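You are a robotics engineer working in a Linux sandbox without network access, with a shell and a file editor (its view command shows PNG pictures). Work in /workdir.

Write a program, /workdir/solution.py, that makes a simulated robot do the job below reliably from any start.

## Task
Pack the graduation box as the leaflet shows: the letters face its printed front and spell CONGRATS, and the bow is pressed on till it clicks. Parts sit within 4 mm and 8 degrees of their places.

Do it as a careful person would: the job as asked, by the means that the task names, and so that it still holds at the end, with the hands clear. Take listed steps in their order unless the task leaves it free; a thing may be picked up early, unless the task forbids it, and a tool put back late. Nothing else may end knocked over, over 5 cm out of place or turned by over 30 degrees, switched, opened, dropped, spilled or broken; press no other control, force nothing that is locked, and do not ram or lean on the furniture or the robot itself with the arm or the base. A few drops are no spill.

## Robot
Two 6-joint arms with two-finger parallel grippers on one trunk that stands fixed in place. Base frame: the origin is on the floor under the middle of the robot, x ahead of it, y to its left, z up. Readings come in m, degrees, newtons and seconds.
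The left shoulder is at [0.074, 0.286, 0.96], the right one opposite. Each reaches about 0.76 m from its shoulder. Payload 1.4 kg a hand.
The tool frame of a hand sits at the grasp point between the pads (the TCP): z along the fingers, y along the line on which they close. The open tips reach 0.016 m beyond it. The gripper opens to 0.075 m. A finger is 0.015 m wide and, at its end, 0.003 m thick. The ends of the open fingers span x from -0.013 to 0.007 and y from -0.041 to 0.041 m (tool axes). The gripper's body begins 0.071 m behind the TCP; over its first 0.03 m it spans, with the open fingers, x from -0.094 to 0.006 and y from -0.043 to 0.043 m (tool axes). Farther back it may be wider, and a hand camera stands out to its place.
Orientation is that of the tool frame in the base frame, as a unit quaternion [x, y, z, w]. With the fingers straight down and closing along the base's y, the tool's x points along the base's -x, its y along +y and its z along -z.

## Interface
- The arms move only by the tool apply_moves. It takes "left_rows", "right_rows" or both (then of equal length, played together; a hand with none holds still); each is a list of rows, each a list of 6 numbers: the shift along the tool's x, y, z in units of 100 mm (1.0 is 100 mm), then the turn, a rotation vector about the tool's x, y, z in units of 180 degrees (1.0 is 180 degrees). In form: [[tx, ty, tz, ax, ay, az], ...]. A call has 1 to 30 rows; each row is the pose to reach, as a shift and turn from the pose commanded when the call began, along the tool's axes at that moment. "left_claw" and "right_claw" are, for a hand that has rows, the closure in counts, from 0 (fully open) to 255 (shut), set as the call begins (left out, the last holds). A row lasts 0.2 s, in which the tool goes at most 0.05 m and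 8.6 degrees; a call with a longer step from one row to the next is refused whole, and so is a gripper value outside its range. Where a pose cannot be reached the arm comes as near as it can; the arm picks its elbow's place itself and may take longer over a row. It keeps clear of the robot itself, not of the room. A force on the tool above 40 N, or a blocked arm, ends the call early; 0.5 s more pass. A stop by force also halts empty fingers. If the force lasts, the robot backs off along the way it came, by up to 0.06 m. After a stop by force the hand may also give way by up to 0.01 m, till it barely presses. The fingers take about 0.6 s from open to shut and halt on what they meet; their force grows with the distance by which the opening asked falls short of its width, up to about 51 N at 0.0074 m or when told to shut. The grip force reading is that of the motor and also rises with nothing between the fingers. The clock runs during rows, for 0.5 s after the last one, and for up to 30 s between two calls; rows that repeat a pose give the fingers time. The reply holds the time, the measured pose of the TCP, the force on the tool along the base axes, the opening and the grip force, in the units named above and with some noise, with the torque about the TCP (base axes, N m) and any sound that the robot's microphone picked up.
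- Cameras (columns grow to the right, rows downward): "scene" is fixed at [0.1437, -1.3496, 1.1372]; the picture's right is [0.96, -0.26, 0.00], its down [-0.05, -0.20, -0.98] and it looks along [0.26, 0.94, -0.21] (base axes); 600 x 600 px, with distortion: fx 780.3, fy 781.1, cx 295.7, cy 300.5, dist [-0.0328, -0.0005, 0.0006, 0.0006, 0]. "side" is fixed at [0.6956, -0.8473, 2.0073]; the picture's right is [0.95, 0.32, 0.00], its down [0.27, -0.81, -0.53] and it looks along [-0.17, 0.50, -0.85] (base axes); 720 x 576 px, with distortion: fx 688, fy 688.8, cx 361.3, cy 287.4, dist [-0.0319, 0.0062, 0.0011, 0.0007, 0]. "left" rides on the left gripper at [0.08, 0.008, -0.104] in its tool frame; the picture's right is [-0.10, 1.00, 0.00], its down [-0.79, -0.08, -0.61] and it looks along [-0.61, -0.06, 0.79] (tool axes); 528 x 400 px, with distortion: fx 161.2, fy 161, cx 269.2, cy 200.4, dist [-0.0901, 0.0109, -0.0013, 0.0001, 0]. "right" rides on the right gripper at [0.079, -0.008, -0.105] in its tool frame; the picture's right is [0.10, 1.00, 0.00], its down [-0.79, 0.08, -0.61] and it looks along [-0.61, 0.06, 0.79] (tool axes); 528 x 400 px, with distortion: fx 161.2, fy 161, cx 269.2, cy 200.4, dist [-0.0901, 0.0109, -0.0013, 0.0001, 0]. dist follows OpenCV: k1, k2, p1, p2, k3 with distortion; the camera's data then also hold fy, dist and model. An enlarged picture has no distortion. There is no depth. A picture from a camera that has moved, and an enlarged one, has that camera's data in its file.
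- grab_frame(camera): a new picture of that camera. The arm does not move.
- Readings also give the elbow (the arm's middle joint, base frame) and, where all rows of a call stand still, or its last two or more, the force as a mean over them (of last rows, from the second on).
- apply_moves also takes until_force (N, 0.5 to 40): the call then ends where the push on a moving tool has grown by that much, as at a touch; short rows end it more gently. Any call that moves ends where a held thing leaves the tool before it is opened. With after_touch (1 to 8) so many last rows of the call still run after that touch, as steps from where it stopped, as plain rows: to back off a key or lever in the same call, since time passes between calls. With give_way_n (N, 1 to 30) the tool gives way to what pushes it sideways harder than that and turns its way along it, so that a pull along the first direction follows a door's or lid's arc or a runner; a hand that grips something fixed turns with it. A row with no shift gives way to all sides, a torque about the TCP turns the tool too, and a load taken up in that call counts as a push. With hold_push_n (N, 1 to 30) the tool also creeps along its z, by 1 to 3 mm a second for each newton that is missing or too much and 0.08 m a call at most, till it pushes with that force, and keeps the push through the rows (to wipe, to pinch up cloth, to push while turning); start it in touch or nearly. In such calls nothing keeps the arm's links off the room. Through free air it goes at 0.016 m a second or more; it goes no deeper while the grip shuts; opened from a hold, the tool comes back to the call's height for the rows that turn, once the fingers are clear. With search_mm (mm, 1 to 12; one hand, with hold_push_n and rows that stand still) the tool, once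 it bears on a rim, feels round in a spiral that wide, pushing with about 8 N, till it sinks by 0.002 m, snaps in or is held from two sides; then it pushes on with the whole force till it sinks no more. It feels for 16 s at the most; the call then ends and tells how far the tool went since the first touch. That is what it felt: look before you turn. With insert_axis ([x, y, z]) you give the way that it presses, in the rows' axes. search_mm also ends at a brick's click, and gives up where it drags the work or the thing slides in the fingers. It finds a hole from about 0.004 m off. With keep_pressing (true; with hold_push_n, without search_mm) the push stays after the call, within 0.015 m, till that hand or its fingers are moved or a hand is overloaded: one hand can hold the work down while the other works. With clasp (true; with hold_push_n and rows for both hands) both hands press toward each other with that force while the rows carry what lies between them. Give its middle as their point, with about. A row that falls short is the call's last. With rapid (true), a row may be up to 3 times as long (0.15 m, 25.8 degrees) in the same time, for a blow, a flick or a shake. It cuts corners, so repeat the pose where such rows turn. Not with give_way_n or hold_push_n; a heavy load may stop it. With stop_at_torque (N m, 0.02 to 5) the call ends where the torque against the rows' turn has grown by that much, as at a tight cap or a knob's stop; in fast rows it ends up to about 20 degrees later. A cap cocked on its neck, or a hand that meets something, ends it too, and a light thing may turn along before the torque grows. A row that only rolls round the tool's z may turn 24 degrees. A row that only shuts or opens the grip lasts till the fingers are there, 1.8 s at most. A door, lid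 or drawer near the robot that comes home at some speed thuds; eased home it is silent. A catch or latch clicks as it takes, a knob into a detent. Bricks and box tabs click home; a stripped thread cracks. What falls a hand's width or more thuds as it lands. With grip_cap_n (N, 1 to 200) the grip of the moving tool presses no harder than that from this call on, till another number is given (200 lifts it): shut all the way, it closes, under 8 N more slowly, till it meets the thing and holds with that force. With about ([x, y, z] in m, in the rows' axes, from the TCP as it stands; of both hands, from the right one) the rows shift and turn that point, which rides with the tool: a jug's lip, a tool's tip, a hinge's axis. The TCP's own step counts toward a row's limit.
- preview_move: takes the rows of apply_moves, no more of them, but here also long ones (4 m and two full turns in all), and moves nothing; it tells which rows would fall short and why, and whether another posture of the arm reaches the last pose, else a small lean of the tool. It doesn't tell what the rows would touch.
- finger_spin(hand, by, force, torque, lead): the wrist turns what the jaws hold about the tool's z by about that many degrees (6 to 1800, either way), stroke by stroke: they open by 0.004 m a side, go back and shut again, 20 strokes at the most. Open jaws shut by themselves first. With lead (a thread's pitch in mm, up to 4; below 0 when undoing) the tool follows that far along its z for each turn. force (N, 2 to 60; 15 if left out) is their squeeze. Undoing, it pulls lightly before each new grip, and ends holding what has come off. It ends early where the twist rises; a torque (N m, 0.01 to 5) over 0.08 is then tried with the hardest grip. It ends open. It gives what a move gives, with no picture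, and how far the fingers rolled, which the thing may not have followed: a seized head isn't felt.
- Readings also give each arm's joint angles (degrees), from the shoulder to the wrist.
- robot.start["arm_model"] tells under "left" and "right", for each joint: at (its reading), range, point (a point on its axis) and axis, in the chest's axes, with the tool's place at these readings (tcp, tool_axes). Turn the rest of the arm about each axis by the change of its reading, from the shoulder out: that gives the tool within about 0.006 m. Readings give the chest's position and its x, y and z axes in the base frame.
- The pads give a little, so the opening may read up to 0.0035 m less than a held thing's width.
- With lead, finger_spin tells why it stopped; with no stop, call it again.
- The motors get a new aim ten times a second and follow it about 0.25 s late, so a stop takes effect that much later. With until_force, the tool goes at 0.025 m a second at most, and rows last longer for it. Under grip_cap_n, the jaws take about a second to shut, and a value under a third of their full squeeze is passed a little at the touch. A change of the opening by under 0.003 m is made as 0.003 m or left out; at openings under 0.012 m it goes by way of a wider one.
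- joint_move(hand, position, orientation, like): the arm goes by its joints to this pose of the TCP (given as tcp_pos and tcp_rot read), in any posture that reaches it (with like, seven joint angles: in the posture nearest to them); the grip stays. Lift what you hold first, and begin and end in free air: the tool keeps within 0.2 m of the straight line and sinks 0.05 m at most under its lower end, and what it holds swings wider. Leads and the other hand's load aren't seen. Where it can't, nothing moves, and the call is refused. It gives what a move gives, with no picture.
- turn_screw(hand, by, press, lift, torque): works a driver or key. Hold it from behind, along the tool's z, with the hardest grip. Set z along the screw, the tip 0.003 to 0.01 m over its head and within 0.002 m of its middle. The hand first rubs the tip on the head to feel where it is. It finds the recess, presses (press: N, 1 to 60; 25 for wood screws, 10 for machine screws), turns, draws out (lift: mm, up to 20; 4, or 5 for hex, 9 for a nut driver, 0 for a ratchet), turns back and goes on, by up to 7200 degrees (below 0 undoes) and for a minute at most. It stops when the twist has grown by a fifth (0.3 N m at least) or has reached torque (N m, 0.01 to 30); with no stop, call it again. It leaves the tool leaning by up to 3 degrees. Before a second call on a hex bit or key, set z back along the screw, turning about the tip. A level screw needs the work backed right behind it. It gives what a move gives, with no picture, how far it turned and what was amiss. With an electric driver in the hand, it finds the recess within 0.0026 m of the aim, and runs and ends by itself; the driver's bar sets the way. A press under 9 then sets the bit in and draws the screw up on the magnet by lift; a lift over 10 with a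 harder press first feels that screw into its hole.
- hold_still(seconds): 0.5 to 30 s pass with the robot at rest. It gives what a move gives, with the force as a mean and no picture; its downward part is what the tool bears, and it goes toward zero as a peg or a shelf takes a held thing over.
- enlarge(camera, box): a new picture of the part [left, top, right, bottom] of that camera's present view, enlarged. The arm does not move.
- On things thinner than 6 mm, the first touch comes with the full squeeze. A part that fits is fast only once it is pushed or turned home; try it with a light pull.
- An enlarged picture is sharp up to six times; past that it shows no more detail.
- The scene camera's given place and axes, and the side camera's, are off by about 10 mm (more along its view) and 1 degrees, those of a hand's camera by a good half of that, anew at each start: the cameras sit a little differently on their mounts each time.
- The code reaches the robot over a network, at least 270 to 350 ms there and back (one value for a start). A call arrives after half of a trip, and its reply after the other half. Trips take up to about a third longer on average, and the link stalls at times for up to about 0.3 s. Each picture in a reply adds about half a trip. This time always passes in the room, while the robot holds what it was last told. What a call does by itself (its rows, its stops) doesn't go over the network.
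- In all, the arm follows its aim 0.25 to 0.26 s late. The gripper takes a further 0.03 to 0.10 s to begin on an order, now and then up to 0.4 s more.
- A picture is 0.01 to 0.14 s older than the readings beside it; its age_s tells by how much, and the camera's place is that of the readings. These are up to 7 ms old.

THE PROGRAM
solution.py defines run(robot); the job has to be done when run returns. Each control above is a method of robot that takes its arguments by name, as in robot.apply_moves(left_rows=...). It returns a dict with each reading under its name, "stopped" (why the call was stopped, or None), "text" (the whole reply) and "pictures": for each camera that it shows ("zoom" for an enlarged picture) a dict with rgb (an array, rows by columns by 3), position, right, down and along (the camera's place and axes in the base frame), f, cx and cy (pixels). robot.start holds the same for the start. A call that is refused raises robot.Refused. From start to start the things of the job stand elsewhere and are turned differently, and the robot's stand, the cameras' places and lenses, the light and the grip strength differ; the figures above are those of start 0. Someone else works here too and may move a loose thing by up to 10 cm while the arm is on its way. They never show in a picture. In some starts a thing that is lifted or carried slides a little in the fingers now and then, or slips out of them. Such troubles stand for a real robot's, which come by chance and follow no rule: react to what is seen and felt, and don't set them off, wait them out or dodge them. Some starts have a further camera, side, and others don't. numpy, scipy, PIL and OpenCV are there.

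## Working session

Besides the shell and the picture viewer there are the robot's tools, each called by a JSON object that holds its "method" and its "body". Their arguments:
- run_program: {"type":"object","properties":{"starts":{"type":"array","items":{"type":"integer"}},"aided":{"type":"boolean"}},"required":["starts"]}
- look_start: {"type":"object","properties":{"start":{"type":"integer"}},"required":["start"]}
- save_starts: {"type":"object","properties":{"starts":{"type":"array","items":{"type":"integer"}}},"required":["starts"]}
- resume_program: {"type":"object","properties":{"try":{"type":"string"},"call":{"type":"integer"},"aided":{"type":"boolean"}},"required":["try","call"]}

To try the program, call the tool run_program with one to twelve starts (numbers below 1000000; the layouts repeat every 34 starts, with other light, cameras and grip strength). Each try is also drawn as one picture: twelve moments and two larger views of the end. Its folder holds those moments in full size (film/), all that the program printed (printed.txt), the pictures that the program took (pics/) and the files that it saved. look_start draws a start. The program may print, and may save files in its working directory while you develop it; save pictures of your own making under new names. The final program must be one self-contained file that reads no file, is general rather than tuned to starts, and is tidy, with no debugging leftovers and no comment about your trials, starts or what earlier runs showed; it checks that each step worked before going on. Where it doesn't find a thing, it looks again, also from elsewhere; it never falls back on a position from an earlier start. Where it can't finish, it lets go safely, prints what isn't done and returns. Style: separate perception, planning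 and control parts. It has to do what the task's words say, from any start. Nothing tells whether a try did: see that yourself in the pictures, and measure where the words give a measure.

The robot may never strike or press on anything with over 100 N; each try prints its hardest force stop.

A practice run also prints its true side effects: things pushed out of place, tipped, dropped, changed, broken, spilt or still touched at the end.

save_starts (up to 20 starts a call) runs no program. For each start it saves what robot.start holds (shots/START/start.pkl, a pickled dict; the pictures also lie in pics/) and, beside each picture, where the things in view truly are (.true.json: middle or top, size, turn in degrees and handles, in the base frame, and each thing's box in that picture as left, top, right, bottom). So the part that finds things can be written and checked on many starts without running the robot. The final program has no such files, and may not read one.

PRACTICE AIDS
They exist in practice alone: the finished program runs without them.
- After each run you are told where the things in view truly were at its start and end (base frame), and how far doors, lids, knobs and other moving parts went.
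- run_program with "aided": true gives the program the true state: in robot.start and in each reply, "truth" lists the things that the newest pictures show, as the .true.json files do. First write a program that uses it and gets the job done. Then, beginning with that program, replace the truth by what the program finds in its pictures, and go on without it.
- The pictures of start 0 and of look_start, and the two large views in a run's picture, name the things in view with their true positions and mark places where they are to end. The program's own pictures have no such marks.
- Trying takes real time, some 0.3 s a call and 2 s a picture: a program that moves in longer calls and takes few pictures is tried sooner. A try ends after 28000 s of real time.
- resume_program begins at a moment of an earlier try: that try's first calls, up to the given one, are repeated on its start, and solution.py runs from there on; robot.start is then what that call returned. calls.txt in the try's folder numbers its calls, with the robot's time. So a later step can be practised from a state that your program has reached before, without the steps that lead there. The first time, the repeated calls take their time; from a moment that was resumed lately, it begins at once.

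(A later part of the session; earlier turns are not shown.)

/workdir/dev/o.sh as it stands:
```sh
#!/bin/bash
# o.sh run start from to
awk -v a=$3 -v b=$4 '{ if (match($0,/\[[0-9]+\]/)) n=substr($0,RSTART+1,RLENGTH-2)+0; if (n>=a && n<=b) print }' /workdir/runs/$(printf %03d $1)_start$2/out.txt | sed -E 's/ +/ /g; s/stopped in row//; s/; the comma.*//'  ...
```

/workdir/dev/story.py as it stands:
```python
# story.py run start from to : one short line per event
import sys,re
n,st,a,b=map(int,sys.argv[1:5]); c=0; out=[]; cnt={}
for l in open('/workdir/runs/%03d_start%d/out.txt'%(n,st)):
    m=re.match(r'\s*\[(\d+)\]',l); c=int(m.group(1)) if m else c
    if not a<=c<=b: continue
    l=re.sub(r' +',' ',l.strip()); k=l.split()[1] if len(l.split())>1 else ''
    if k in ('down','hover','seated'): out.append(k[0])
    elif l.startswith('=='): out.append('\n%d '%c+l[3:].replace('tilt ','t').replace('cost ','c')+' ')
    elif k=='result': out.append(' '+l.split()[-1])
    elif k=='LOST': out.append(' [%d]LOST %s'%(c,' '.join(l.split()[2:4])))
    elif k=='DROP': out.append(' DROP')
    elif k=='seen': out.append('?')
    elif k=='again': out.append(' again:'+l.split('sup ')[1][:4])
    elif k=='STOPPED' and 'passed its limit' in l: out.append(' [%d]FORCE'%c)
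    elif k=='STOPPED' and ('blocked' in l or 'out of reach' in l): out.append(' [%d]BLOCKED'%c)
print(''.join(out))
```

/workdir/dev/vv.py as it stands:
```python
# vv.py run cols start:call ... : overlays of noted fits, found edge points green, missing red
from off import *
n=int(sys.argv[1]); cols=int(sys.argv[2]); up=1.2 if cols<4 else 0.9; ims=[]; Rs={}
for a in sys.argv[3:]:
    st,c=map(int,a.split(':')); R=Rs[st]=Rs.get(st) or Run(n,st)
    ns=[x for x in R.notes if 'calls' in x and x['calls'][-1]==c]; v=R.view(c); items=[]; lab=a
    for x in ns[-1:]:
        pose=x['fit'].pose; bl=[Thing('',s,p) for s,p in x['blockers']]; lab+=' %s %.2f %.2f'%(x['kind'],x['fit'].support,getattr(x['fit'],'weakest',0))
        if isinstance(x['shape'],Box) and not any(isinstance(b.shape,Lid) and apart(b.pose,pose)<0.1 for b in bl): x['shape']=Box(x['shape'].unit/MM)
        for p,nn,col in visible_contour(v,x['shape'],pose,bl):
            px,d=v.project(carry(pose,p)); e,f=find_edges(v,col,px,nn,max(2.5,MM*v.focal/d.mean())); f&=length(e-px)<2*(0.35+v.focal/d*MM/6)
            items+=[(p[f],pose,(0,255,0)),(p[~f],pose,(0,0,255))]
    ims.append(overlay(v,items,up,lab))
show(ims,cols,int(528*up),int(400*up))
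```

```bash
cd /workdir/dev; python vv.py 71 3 39:729 39:745 39:755 39:761 39:785 39:787 2>&1 | tail -3; ./o.sh 71 39 585 700 170 | grep -v "locate box" | head -70
```

```text
[586] hold pick C sup 0.89 n 113 d -4.1 1.2 0.3 | 1.6 5.9 -2.4 | truth 4.5 -1.0 -1.5 yaw 88.5
[588] locate chocolate sup 0.75 n 242 d 1.0 -0.7 0.4 | 0.0 -0.0 -0.2 | truth 3.2 0.1 -1.5 yaw 21.4
[588] miss pick C max 0.8 z 18.2 18.2
[589] hover pick C err -1.9 0.8 -1.5 | 0.1 0.4 -0.1 gap 27.8 grip 8.5 F -0.2 0.8 1.4 J3 67
[591] hold pick C sup 0.81 n 111 d -4.6 1.1 0.1 | 1.6 7.6 -2.4 | truth 4.4 -0.6 -1.8 yaw 88.2
[593] locate chocolate sup 0.75 n 237 d 0.1 0.1 -0.2 | 0.2 0.0 0.2 | truth 3.0 0.2 -1.8 yaw 21.6
[593] miss pick C max 1.7 z -1.7 -1.7
[595] hover pick C err 1.3 0.8 1.7 | -0.0 -0.3 0.3 gap 27.8 grip 8.6 F 0.4 0.3 1.4 J3 70
[597] hold pick C sup 0.81 n 111 d -4.4 1.4 0.0 | 2.1 7.1 -2.1 | truth 4.0 -1.0 -0.8 yaw 88.4
[599] locate chocolate sup 0.75 n 236 d 0.0 0.1 -0.0 | 0.3 0.0 0.0 | truth 3.2 -0.0 -1.5 yaw 21.7
[599] miss pick C max 2.0 z 1.3 1.3
[601] hover pick C err 0.7 -1.3 0.1 | -0.1 -0.4 -0.2 gap 27.8 grip 8.6 F 0.5 -0.4 1.4 J3 70
[603] hold pick C sup 0.87 n 112 d -4.8 1.6 -0.1 | 2.6 8.3 -2.2 | truth 4.1 -0.4 -2.0 yaw 88.2
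[605] locate chocolate sup 0.72 n 235 d 0.1 -0.1 0.1 | 0.2 0.0 -0.1 | truth 3.3 0.3 -2.0 yaw 21.6
[605] miss pick C max 0.9 z 0.4 0.4
[606] seated pick C err 3.5 -1.3 4.6 | 0.1 -0.7 -0.3 gap 27.8 grip 8.3 F -0.1 -0.1 1.9 J3 73
[608] hold pick C sup 0.91 n 102 d -7.5 2.4 -0.3 | 4.4 14.1 -4.0 | truth 6.3 -1.1 -3.6 yaw 87.2
[608] locate chocolate sup 0.71 n 145 d -2.2 0.5 -0.4 | 0.3 -0.1 -0.0 | truth 1.0 0.8 -1.4 yaw 21.6
[608] miss pick C max 3.7 z 4.7 4.7
[613] hold pick C sup 0.88 n 114 d -1.0 -0.3 0.0 | -0.4 1.7 -1.1 | truth 6.3 -0.4 -2.0 yaw 86.0
[615] locate chocolate sup 0.75 n 234 d 2.3 -0.6 0.4 | 0.1 0.0 -0.1 | truth 3.9 0.3 -1.8 yaw 21.5
[615] miss pick C max 3.6 z 19.4 19.4
[616] hover pick C err 0.2 0.3 -0.6 | -0.1 -0.1 -0.0 gap 27.8 grip 9.0 F -0.4 0.2 0.8 J3 86
[618] hold pick C sup 0.82 n 113 d -1.5 0.4 -0.0 | 0.8 2.9 -0.0 | truth 6.6 -0.9 -1.8 yaw 86.4
[620] locate chocolate sup 0.78 n 221 d 0.2 0.2 -0.0 | 0.0 0.2 -0.2 | truth 3.9 -0.0 -1.8 yaw 21.2
[620] miss pick C max 1.2 z -1.1 -1.1
[621] seated pick C err 1.6 0.4 2.4 | 0.0 -0.5 0.1 gap 27.8 grip 8.5 F 0.6 -0.1 2.7 J3 89
[623] hold pick C sup 0.84 n 94 d -0.0 -0.3 -0.1 | -0.5 0.4 0.4 | truth 8.7 -1.5 -4.0 yaw 87.5
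[623] locate chocolate sup 0.67 n 144 d -0.6 0.2 -0.7 | 0.1 0.5 0.4 | truth 2.4 0.2 -1.5 yaw 21.5
[623] miss pick C max 3.9 z 2.7 2.7
[624] seated pick C err 1.8 0.4 1.0 | 0.1 -0.3 0.1 gap 27.8 grip 8.7 F -2.7 0.4 0.1 J3 85
[626] hold pick C sup 0.86 n 70 d 2.0 -1.2 -1.3 | -1.0 -0.1 -0.7 | truth 13.4 -2.6 -9.8 yaw 86.0
[626] locate chocolate sup 0.74 n 167 d 0.4 -0.6 0.6 | -0.1 0.4 -0.5 | truth 2.7 -0.4 -1.8 yaw 21.0
[626] miss pick C max 3.1 z -1.0 -1.0
[629] locate pick C sup 0.13 n 122 d 0.6 -2.3 1.8 | -0.6 -0.5 0.0 | truth 14.3 -4.8 -19.0 yaw 85.0
[629] LOST pick C
[634] again box sup 1.00 n 290 d -4.1 1.8 0.5 | 0.0 0.1 0.2 | truth 1.9 0.8 1.0 yaw 89.2
[640] seen pick C ['0.93/74/88', '0.80/91/92', '0.53/109/115', '0.48/58/117'] 90
[641] again pick C sup 0.95 n 111 d -1.4 0.2 1.8 | 0.7 -0.2 -0.1 | truth -19.2 4.0 -0.8 yaw -89.6
== pick C left tilt 109 cost 20.5 lean 88 hand 27 -> table lean 90
[644] locate pick C sup 0.95 n 57 d 2.7 -2.1 0.3 | 3.6 6.2 -3.6 | truth -15.2 1.5 -2.9 yaw 88.4
[646] locate pick C sup 0.91 n 170 d -4.6 2.6 2.3 | -3.6 -4.1 3.2 | truth -19.7 4.2 -0.2 yaw 89.0
[648] down pick C err 0.0 -0.7 -1.4 | -0.2 0.2 -0.0 gap 39.2 grip 0.0 F -0.1 0.0 1.0 J3 64
[650] locate pick C sup 0.92 n 139 d -0.5 -0.3 -1.2 | -0.3 -1.2 1.5 | truth -20.2 4.0 -1.4 yaw -89.5
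[651] gripped pick C err 0.3 -1.3 -2.4 | -0.1 1.6 -1.1 gap 27.4 grip 12.0 F -1.9 -0.1 0.8 J3 64
[655] hold pick C sup 0.95 n 133 d -0.2 0.5 -1.1 | 0.0 0.6 -1.0 | truth 2.4 -21.1 -0.5 yaw -89.4
[655] miss pick C max 0.2 z 65.1 65.1
[656] hover pick C err -0.8 0.6 -0.9 | -0.0 0.3 -0.1 gap 27.4 grip 12.1 F -0.1 -0.8 1.7 J3 83
[658] hold pick C sup 0.83 n 135 d -0.8 0.1 -0.6 | -0.2 0.7 -1.5 | truth 1.8 -21.1 -0.9 yaw 89.7
[658] miss pick C max 0.5 z -0.2 -0.2
[659] seated pick C err -1.6 0.6 1.5 | 0.0 0.4 -0.0 gap 27.4 grip 12.0 F 0.1 0.2 1.7 J3 83
[661] hold pick C sup 0.89 n 133 d -1.6 -0.3 0.1 | -0.7 0.8 -1.7 | truth 1.6 -21.4 -0.5 yaw 89.0
[661] miss pick C max 1.6 z 2.0 2.0
[664] locate pick C sup 0.92 n 177 d 2.4 2.9 -3.2 | 0.7 -1.6 0.1 | truth 2.8 -19.8 -0.9 yaw 87.4
[664] result pick C -66.2 -38.9 -20.9 yaw -76.9 False
== pick C left tilt 83 cost 16.8 lean 89 hand 16 -> table lean 90
[668] locate pick C sup 0.98 n 133 d 0.3 -1.5 0.6 | -1.5 0.5 -0.7 | truth 3.2 -21.3 -0.3 yaw 87.1
[670] locate pick C sup 0.96 n 164 d -0.5 0.3 -1.2 | 1.6 0.0 0.8 | truth 2.7 -21.0 -1.4 yaw 88.0
[672] down pick C err 1.1 0.7 1.6 | 0.1 -0.2 0.2 gap 38.5 grip 0.0 F -3.2 0.6 0.9 J3 73
[674] locate pick C sup 0.96 n 134 d -4.7 0.2 0.2 | -0.1 0.6 -7.4 | truth -1.6 -20.8 -1.2 yaw 81.1
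[675] gripped pick C err 0.8 0.6 1.4 | 0.2 -0.8 7.7 gap 27.4 grip 14.2 F -1.2 0.7 0.7 J3 73
[679] hold pick C sup 1.00 n 84 d 3.2 6.4 0.2 | 0.0 -0.6 9.8 | truth 23.3 -6.3 -1.1 yaw 86.6
[679] miss pick C max 7.7 z 23.8 23.8
[680] hover pick C err -1.5 0.2 -1.7 | 0.1 0.3 0.4 gap 27.4 grip 13.8 F 0.0 -0.6 1.2 J3 74
[682] hold pick C sup 1.00 n 82 d -0.0 0.4 0.2 | -0.2 0.3 0.9 | truth 21.5 -9.7 -1.6 yaw 88.4
[682] miss pick C max 1.8 z -2.0 -2.0
[683] seated pick C err -0.2 0.7 -0.7 | 0.2 -0.1 -0.1 gap 27.4 grip 13.9 F 0.4 0.1 1.1 J3 75
[685] hold pick C sup 1.00 n 84 d -0.2 -0.1 0.1 | 0.1 -0.1 0.0 | truth 21.3 -10.4 -1.7 yaw 86.1
[685] miss pick C max 0.3 z -1.1 -1.1
[688] locate pick C sup 0.96 n 163 d 0.9 0.9 1.1 | -1.2 -1.3 1.1 | truth 22.3 -9.7 0.2 yaw 87.5
```

View /workdir/dev/g.png

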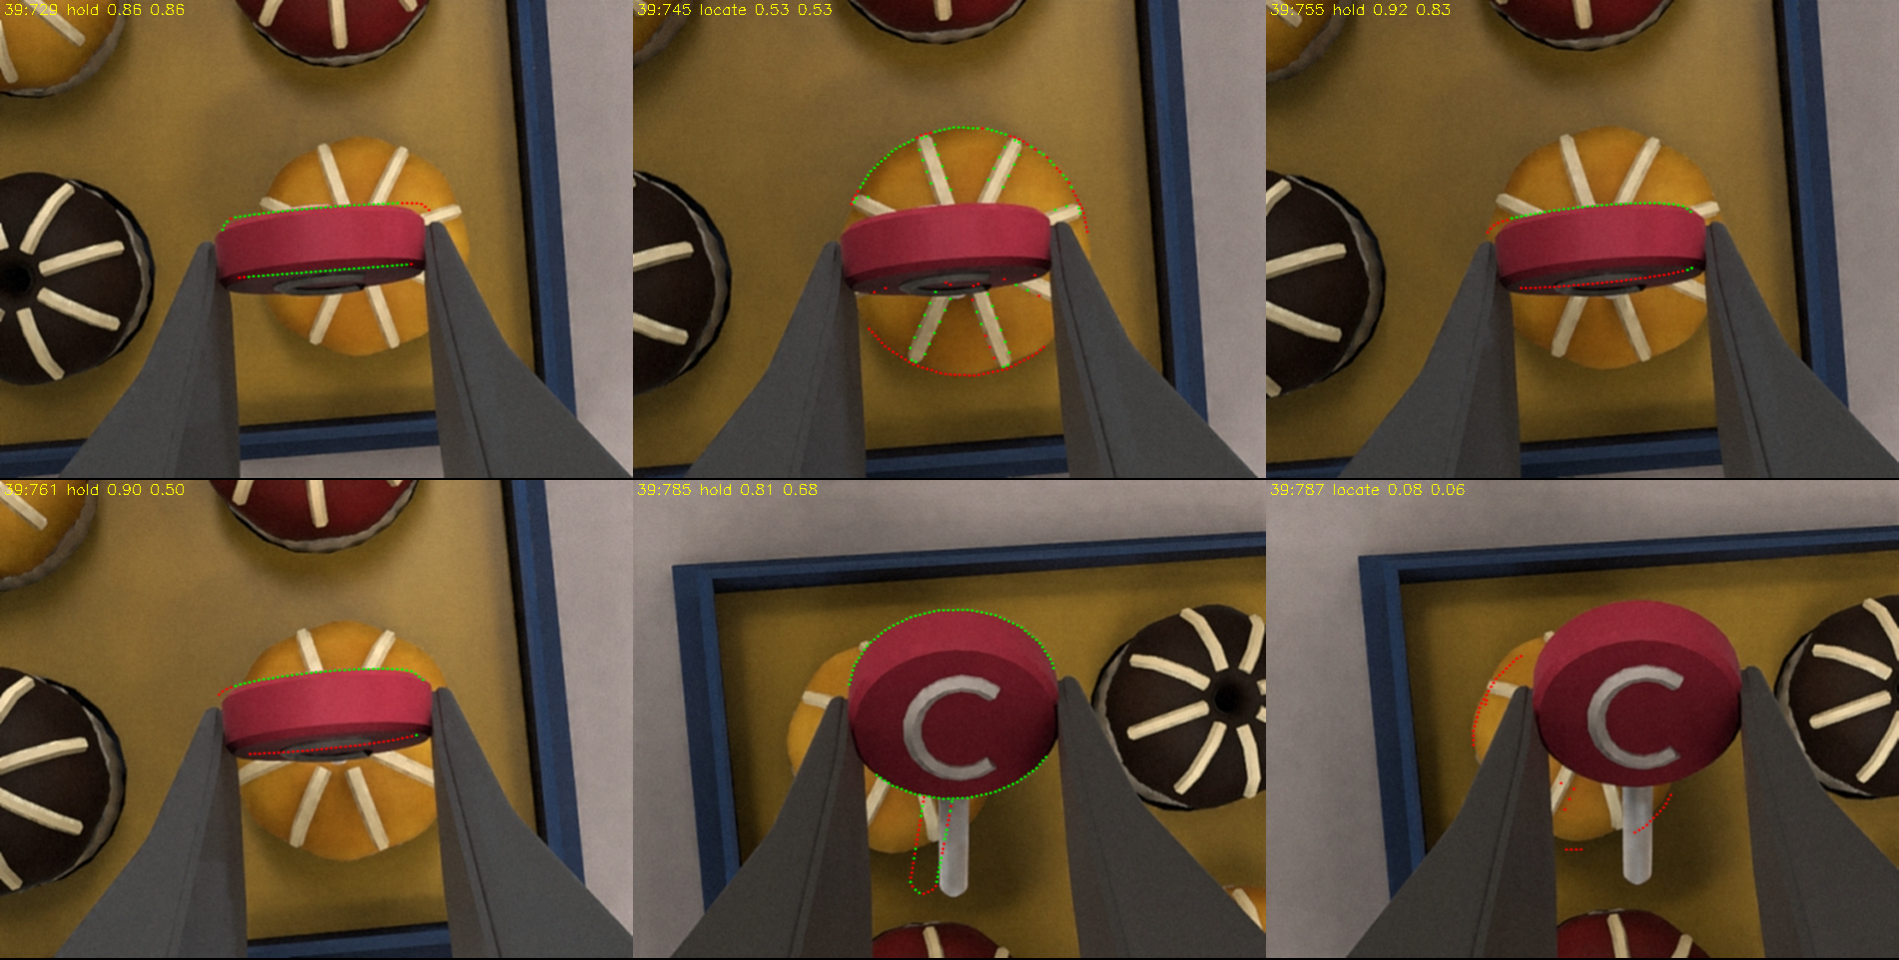

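```bash
cd /workdir/dev; python story.py 71 39 380 640 | cut -c1-200; ./o.sh 71 39 520 586 170 | grep -v "locate box" | head -50; python vv.py 71 3 39:586 39:603 39:608 39:623 39:626 39:629 2>&1 | tail -3
```

```text
 True
381 red velvet cake left t36 c2.3 dhs True
412 lemon cake left t20 c1.1 dhs True
449 chocolate cake left t54 c7.3 dhshs True
493 pick C right t28 c5.0 dhhhss False
539 pick C left t28 c2.9 dhshshhhshss [629]LOST pick C again:1.00?
[520] hover pick C err -0.3 2.0 -0.5 | -0.1 0.2 0.1 gap 27.8 grip 8.5 F -0.6 -0.3 0.8 J3 66
[522] hold pick C sup 0.98 n 110 d -1.3 1.0 -0.4 | 1.6 2.3 1.3 | truth 0.7 -0.9 -1.9 yaw 88.8
[524] locate lemon cake sup 0.65 n 229 d 0.4 0.1 -0.0 | 0.2 0.0 0.2 | truth 0.7 -0.7 -1.8 yaw 21.6
[524] miss pick C max 1.8 z -0.8 -0.8
[526] hover pick C err 0.3 -0.9 0.5 | -0.1 -0.2 -0.3 gap 27.8 grip 8.2 F 0.0 -0.2 1.0 J3 66
[528] hold pick C sup 0.99 n 113 d -1.5 1.1 -0.4 | 1.7 2.6 1.0 | truth 0.9 -0.5 -0.6 yaw 88.5
[530] locate lemon cake sup 0.65 n 228 d -0.1 -0.0 -0.0 | 0.2 0.0 -0.1 | truth 0.8 -0.4 -1.6 yaw 21.5
[530] miss pick C max 0.5 z -0.0 -0.0
[531] seated pick C err -0.7 -0.8 -0.3 | -0.1 0.0 -0.2 gap 27.8 grip 8.0 F 0.6 -0.4 0.7 J3 69
[533] hold pick C sup 0.96 n 90 d -0.7 1.0 -0.2 | 1.2 0.4 1.0 | truth 0.2 -0.2 -1.3 yaw 88.3
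[533] locate lemon cake sup 0.66 n 165 d -0.2 -0.6 -0.3 | 0.2 0.4 1.5 | truth 0.8 0.0 -1.9 yaw 22.0
[533] miss pick C max 0.8 z 0.2 0.2
[534] seated pick C err 1.3 -1.0 0.6 | -0.2 -0.1 0.0 gap 27.8 grip 8.0 F -3.1 -1.9 -0.3 J3 65
[536] hold pick C sup 0.96 n 71 d -0.6 0.8 -0.2 | 1.1 0.3 1.1 | truth 1.0 -0.9 -1.4 yaw 88.9
[536] locate lemon cake sup 0.71 n 190 d 1.7 0.3 0.0 | 0.1 0.1 -1.3 | truth 0.3 -0.7 -1.9 yaw 21.7
[536] miss pick C max 0.6 z 0.3 0.3
[539] locate pick C sup 1.00 n 130 d 0.4 0.1 1.1 | 1.8 0.9 -0.3 | truth 0.6 -0.8 0.3 yaw 88.7
[539] result pick C 182.0 3.6 0.5 yaw -0.4 False
== pick C left tilt 28 cost 2.9 
[545] locate pick C sup 0.99 n 75 d -0.1 1.8 0.7 | 1.6 1.3 1.3 | truth 1.2 -0.0 1.0 yaw -90.0
[547] locate pick C sup 1.00 n 127 d -1.5 1.4 -0.6 | 2.1 1.0 -1.3 | truth 0.4 0.1 0.3 yaw 88.7
[549] down pick C err -2.3 0.1 -4.1 | -0.2 0.7 0.2 gap 44.0 grip 0.1 F -0.6 0.7 0.7 J3 52
[551] locate pick C sup 0.97 n 126 d -0.4 1.5 -0.0 | 2.1 0.4 0.8 | truth 0.4 0.1 0.3 yaw 89.5
[552] gripped pick C err -1.4 0.8 -4.0 | 0.0 0.4 -0.4 gap 27.8 grip 8.9 F -1.1 -0.1 0.4 J3 52
[556] hold pick C sup 0.91 n 103 d 5.7 -2.1 -0.4 | -3.1 -8.3 0.3 | truth 4.1 -0.3 -1.5 yaw 89.5
[558] locate chocolate sup 0.78 n 238 d 0.3 -0.4 -0.3 | 0.0 -0.1 -0.2 | truth 3.3 0.2 -1.7 yaw 21.4
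[558] miss pick C max 7.8 z 19.4 19.4
[559] hover pick C err 0.3 -1.3 0.0 | 0.1 0.0 0.0 gap 27.8 grip 9.2 F -4.3 1.4 -0.5 J3 55
[561] hold pick C sup 0.83 n 109 d 0.0 -0.1 0.5 | -0.5 -1.1 0.9 | truth 3.5 -0.1 -1.2 yaw -89.9
[563] locate chocolate sup 0.76 n 234 d -0.1 0.0 0.1 | 0.1 0.1 -0.1 | truth 2.6 0.4 -1.7 yaw 21.4
[563] miss pick C max 0.6 z 0.4 0.4
[564] seated pick C err 3.9 -0.9 5.7 | 0.0 -0.9 -0.0 gap 27.8 grip 9.2 F -4.4 1.2 1.8 J3 53
[566] hold pick C sup 0.94 n 108 d -4.1 1.4 0.9 | 1.7 6.2 -1.9 | truth 3.0 -0.3 -1.2 yaw 88.4
[566] locate chocolate sup 0.66 n 148 d -1.9 0.2 -0.3 | 0.2 0.2 0.0 | truth 0.7 0.5 -1.0 yaw 21.4
[566] miss pick C max 1.8 z 6.4 6.4
[571] hold pick C sup 0.89 n 112 d -3.6 1.0 -0.1 | 1.5 6.4 -1.7 | truth 3.2 -0.4 -1.1 yaw 88.5
[573] locate chocolate sup 0.75 n 245 d 2.1 -0.4 0.4 | 0.0 0.0 -0.0 | truth 3.0 0.2 -1.6 yaw 21.4
[573] miss pick C max 2.3 z 20.3 20.3
[574] hover pick C err 0.4 -0.5 0.1 | 0.1 0.0 0.1 gap 27.8 grip 8.5 F 0.2 0.0 0.5 J3 68
[576] hold pick C sup 0.89 n 113 d -4.9 1.5 -0.0 | 2.3 8.8 -1.7 | truth 3.3 -0.7 -0.8 yaw 88.3
[578] locate chocolate sup 0.75 n 236 d 0.1 0.2 -0.1 | 0.2 -0.0 0.2 | truth 3.0 0.2 -1.8 yaw 21.6
[578] miss pick C max 1.0 z -0.0 -0.0
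[579] seated pick C err 0.8 -0.3 6.0 | 0.1 -0.6 0.1 gap 27.8 grip 8.6 F 3.0 -0.5 1.0 J3 74
[581] hold pick C sup 0.91 n 102 d -4.2 1.5 0.0 | 2.1 6.2 -2.5 | truth 4.6 -0.5 -0.8 yaw 87.6
[581] locate chocolate sup 0.76 n 140 d -1.1 0.5 -0.3 | 0.3 -0.0 0.0 | truth 1.9 0.7 -1.6 yaw 21.6
[581] miss pick C max 3.5 z 6.7 6.7
[586] hold pick C sup 0.89 n 113 d -4.1 1.2 0.3 | 1.6 5.9 -2.4 | truth 4.5 -1.0 -1.5 yaw 88.5
```

View /workdir/dev/g.png

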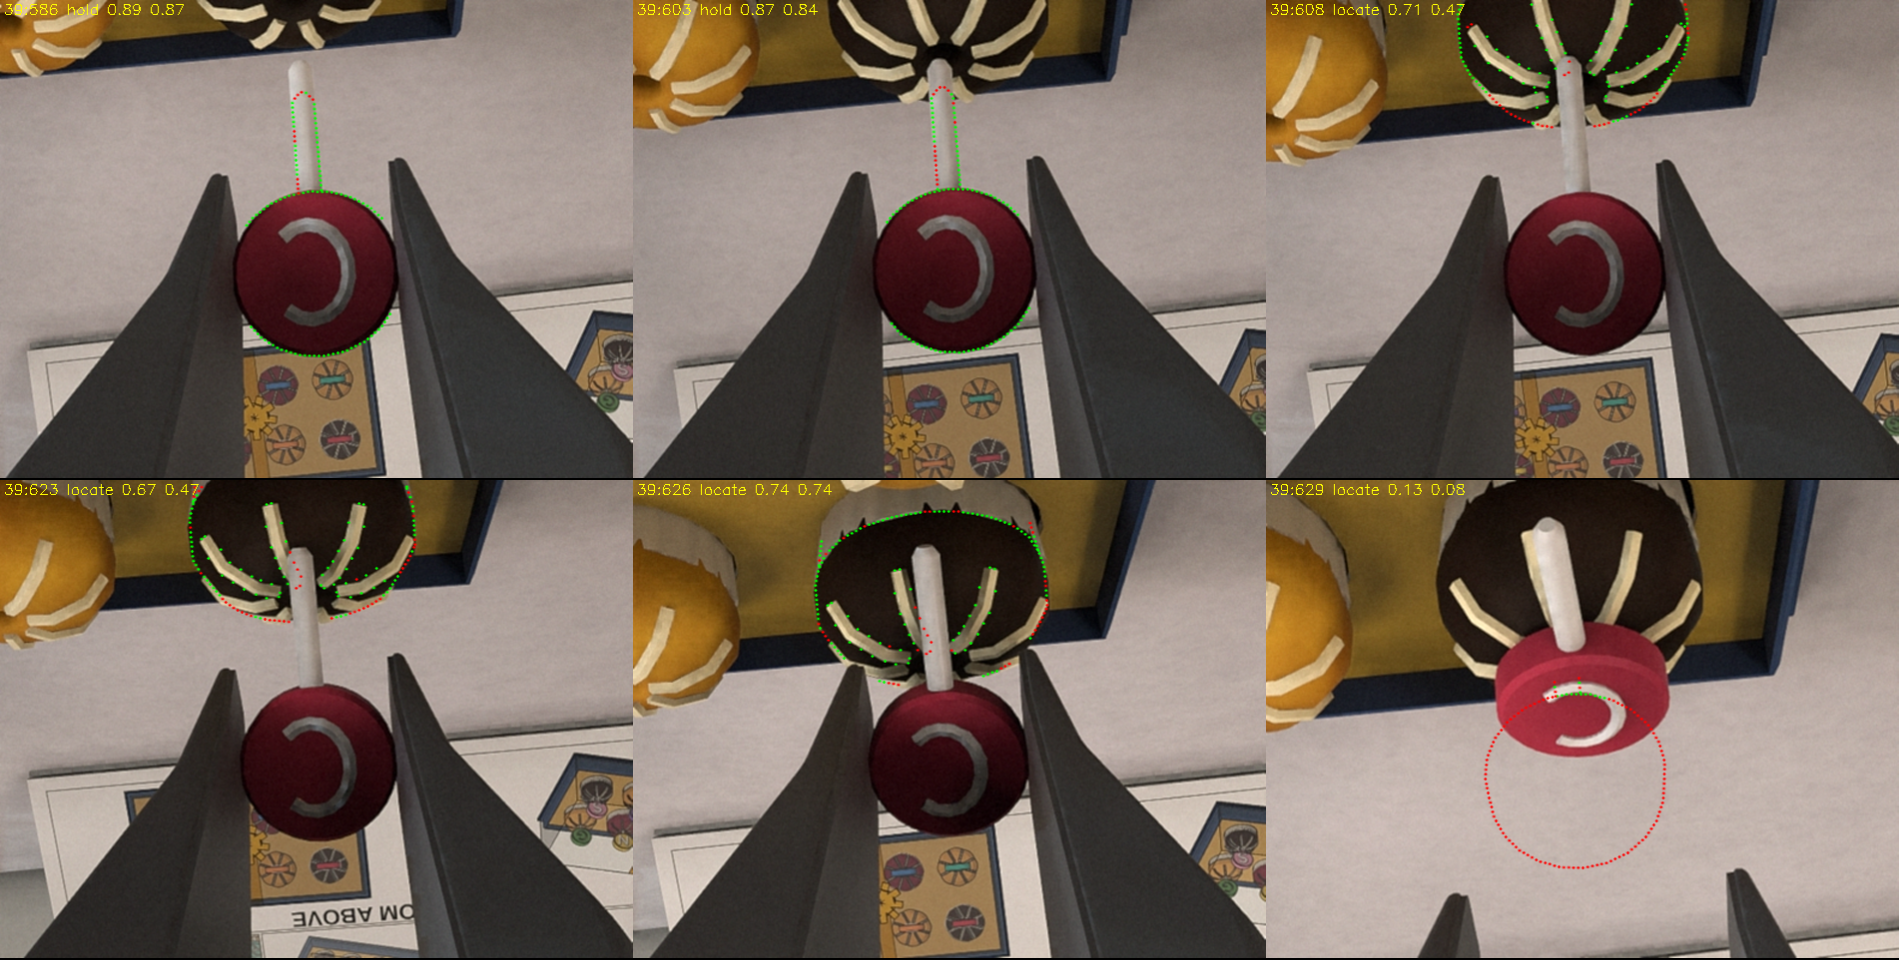

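```bash
cd /workdir/dev; python vv.py 71 3 39:551 39:556 39:561 39:562 39:571 39:576 2>&1 | tail -3; cat t121.py; cat vv.py; sed -n 1,75p ../src/25_shapes.py | tail -22; sed -n 75,150p ../src/25_shapes.py
```

```text
# replays in-hand fits of picks with the present source; compares lean with the truth
from off import *
import pickle
def grasps_of(R):
    out=[];cur=None
    for x in R.notes:
        if x['kind']=='gripped': cur=[]; out.append((x['name'],cur))
        elif x['kind']=='hold' and cur is not None: cur.append(x)
    return [(n,c) for n,c in out if c and n.startswith('pick')]
class FakeScene(Scene):
    def __init__(s): pass
    def blockers(s,t): return [o for o in s.bl if o.beside(t.middle) < t.shape.radius + 0.1]
rows=[]
runs=[(62,12),(62,13),(62,16),(62,8),(64,15),(64,2),(64,14),(66,19),(66,9)]
for n,st in runs:
    R=Run(n,st)
    for name,ns in grasps_of(R):
        usual=None
        for x in ns[:5]:
            c=x['calls'][-1]; v=R.view(c); S=FakeScene(); S.bl=[Thing('',s,p) for s,p in x['blockers']]
            sh=Pick(x['shape'].unit/MM,x['shape'].colour,name[-1])
            if usual is None: usual=inverse(v.hand)@x['before']; first=usual
            th=Thing(name,sh,v.hand@usual); fit,slid=S.measure_held(th,v)
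            if slid and fit.support>0.4: usual=inverse(v.hand)@fit.pose
            d=unscrew(inverse(first)@inverse(v.hand)@fit.pose)[3:]/DEG
            t=x['truth']; tilt=180-lean(inverse(first))/DEG
            rows.append((n,st,c,name[-1],tilt,fit.support,slid,lean(fit.pose)/DEG,t['tilt'] if t else np.nan,d,x['fit'].support,lean(x['fit'].pose)/DEG))
for lo,hi in ((0,14),(14,26),(26,38),(38,60)):
    r=[x for x in rows if lo<=x[4]<hi and x[8]<40]
    e=np.array([abs(x[7]-x[8]) for x in r]); e0=np.array([abs(x[11]-x[8]) for x in r])
    if r: print(lo,hi,len(r),'err mean %.1f p90 %.1f max %.1f'%(e.mean(),np.percentile(e,90),e.max()),'| old %.1f %.1f %.1f'%(e0.mean(),np.percentile(e0,90),e0.max()),'sup %.2f old %.2f'%(np.mean([x[5] for x in r]),np.mean([x[10] for x in r])),'slid',sum(x[6] for x in r))
for x in rows:
    if x[6] or abs(x[7]-x[8])>5 and x[4]<38: print('%d_%d:%d %s t%.0f sup %.2f slid %d lean %.0f true %.0f'%x[:9],np.round(x[9]))
# vv.py run cols start:call ... : overlays of noted fits, found edge points green, missing red
from off import *
n=int(sys.argv[1]); cols=int(sys.argv[2]); up=1.2 if cols<4 else 0.9; ims=[]; Rs={}
for a in sys.argv[3:]:
    st,c=map(int,a.split(':')); R=Rs[st]=Rs.get(st) or Run(n,st)
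    ns=[x for x in R.notes if 'calls' in x and x['calls'][-1]==c]; v=R.view(c); items=[]; lab=a
    for x in ns[-1:]:
        pose=x['fit'].pose; bl=[Thing('',s,p) for s,p in x['blockers']]; lab+=' %s %.2f %.2f'%(x['kind'],x['fit'].support,getattr(x['fit'],'weakest',0))
        if isinstance(x['shape'],Box) and not any(isinstance(b.shape,Lid) and apart(b.pose,pose)<0.1 for b in bl): x['shape']=Box(x['shape'].unit/MM)
        for p,nn,col in visible_contour(v,x['shape'],pose,bl):
            px,d=v.project(carry(pose,p)); e,f=find_edges(v,col,px,nn,max(2.5,MM*v.focal/d.mean())); f&=length(e-px)<2*(0.35+v.focal/d*MM/6)
            items+=[(p[f],pose,(0,255,0)),(p[~f],pose,(0,0,255))]
    ims.append(overlay(v,items,up,lab))
show(ims,cols,int(528*up),int(400*up))
    return np.r_[rectangle(half_x, half_y, low, per_side), rectangle(half_x, half_y, high, per_side)]


def lathe(*profile):
    return np.concatenate([circle(radius, z) for radius, z in profile])


@dataclass
class Grip:
    """How a part is held: at spots (x, y, azimuth of the hand, cost), with the fingertips above a floor.

    A delicate part is squashed by a set amount only, since a capped force is passed at the touch.
    """

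    spots: list
    height: float
    floor: float
    width: float
    force: float
    slack: float = 9
    deeper: float = 0
    weight: float = 0
    weight: float = 0
    squash: float = 0
    turn_costs: tuple = (0,)


class Shape:
    """A part whose outline shows as the end of one colour."""

    colour = plan_colour = None
    plan_height, least_score, least_support, usable_support, sure_support = 0, 0.55, 0.5, 0, 0.75
    plan_yaws, tolerance, blind_tilt = np.arange(0, 180, 3) * DEG, 2.2 * MM, 90 * DEG
    # A small part may fall over. It is then found by a patch of its tint: its radius and the height of its middle.
    patch, finding_support, spins, jaw_axes = None, 0.7, np.array([0, 22]) * DEG, circle(1, 0)
    symmetry, berth, most_lean, wobble, pivot, steadiness = 2, 15 * MM, 1.5 * DEG, 0.4 * DEG, 0, 0
    is_hand = is_springy = snug = False
    # The room that it takes, as upright columns: x, y, half length, half width, rounding, top.
    COLUMNS = []

    def __init__(self, scale=1.0, tint=None):
        self.unit, self.tint = scale * MM, tint
        self.columns = np.array(self.COLUMNS) * self.unit
        self.footprint = np.concatenate([np.zeros((1, 3))] + [rectangle(half_x, half_y, 0, 8) + circle(rounding, 0, x, y, 32)
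                                                              for x, y, half_x, half_y, rounding, _ in self.columns[:1]])
        self.solids = [solid * self.unit for solid in self.build()]
        self.screens = [planes_of(solid * self.unit) for solid in self.opaque()]
        self.corners = np.concatenate(self.solids + [np.zeros((1, 3))])
        self.height, self.radius = self.corners[:, 2].max(), length(self.corners[:, :2]).max()

    def build(self):
        """Its convex pieces."""
        return []

    def opaque(self):
        """The pieces that hide what is behind them."""
        return self.build()

    def hides(self, camera, points):
        return np.any([np.zeros(len(points), bool)] + [pierce(planes, camera, points) for planes in self.screens], 0)

    def pattern(self, x, y):
        """Where the plan colour is and where it is not, seen from above."""
        radius = np.hypot(x, y)
        return radius < 18, (radius > 29) & (radius < 35)

    def contour(self, view, pose):
        """Points of its edges, their normals in the picture, and the colour that ends there."""
        return [(*silhouette(view, pose, self.solids), self.colour)]

    def levelled(self, pose):
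        """The upright pose that leaves the pivot where it is."""
        height = self.pivot * self.unit
        return upright(*carry(pose, [0, 0, height]), heading(pose)) @ shift(z=-height)

    def rolled(self, pose):
        """Poses into which it may roll as the fingers shut on it."""
        return []

    def blindness(self, hands):
        """The cost of seating it with these grasps: seen too much from the side, it is hard to tell how far away it is."""
        return 0.6 * np.maximum(np.pi - lean(hands) - self.blind_tilt, 0) / DEG

    def entry(self, pose, depth, arm_base):
        """The poses that it passes on its way down into a seat."""
        return []

    def from_plan(self, views, pose):
        """The pose that a match of its pattern stands for."""
        return pose

    def settle(self, views, pose, reach):
        """A first guess that is near enough for the fit of the edges."""
        return pose


class Fingers(Shape):
    is_hand = True
```

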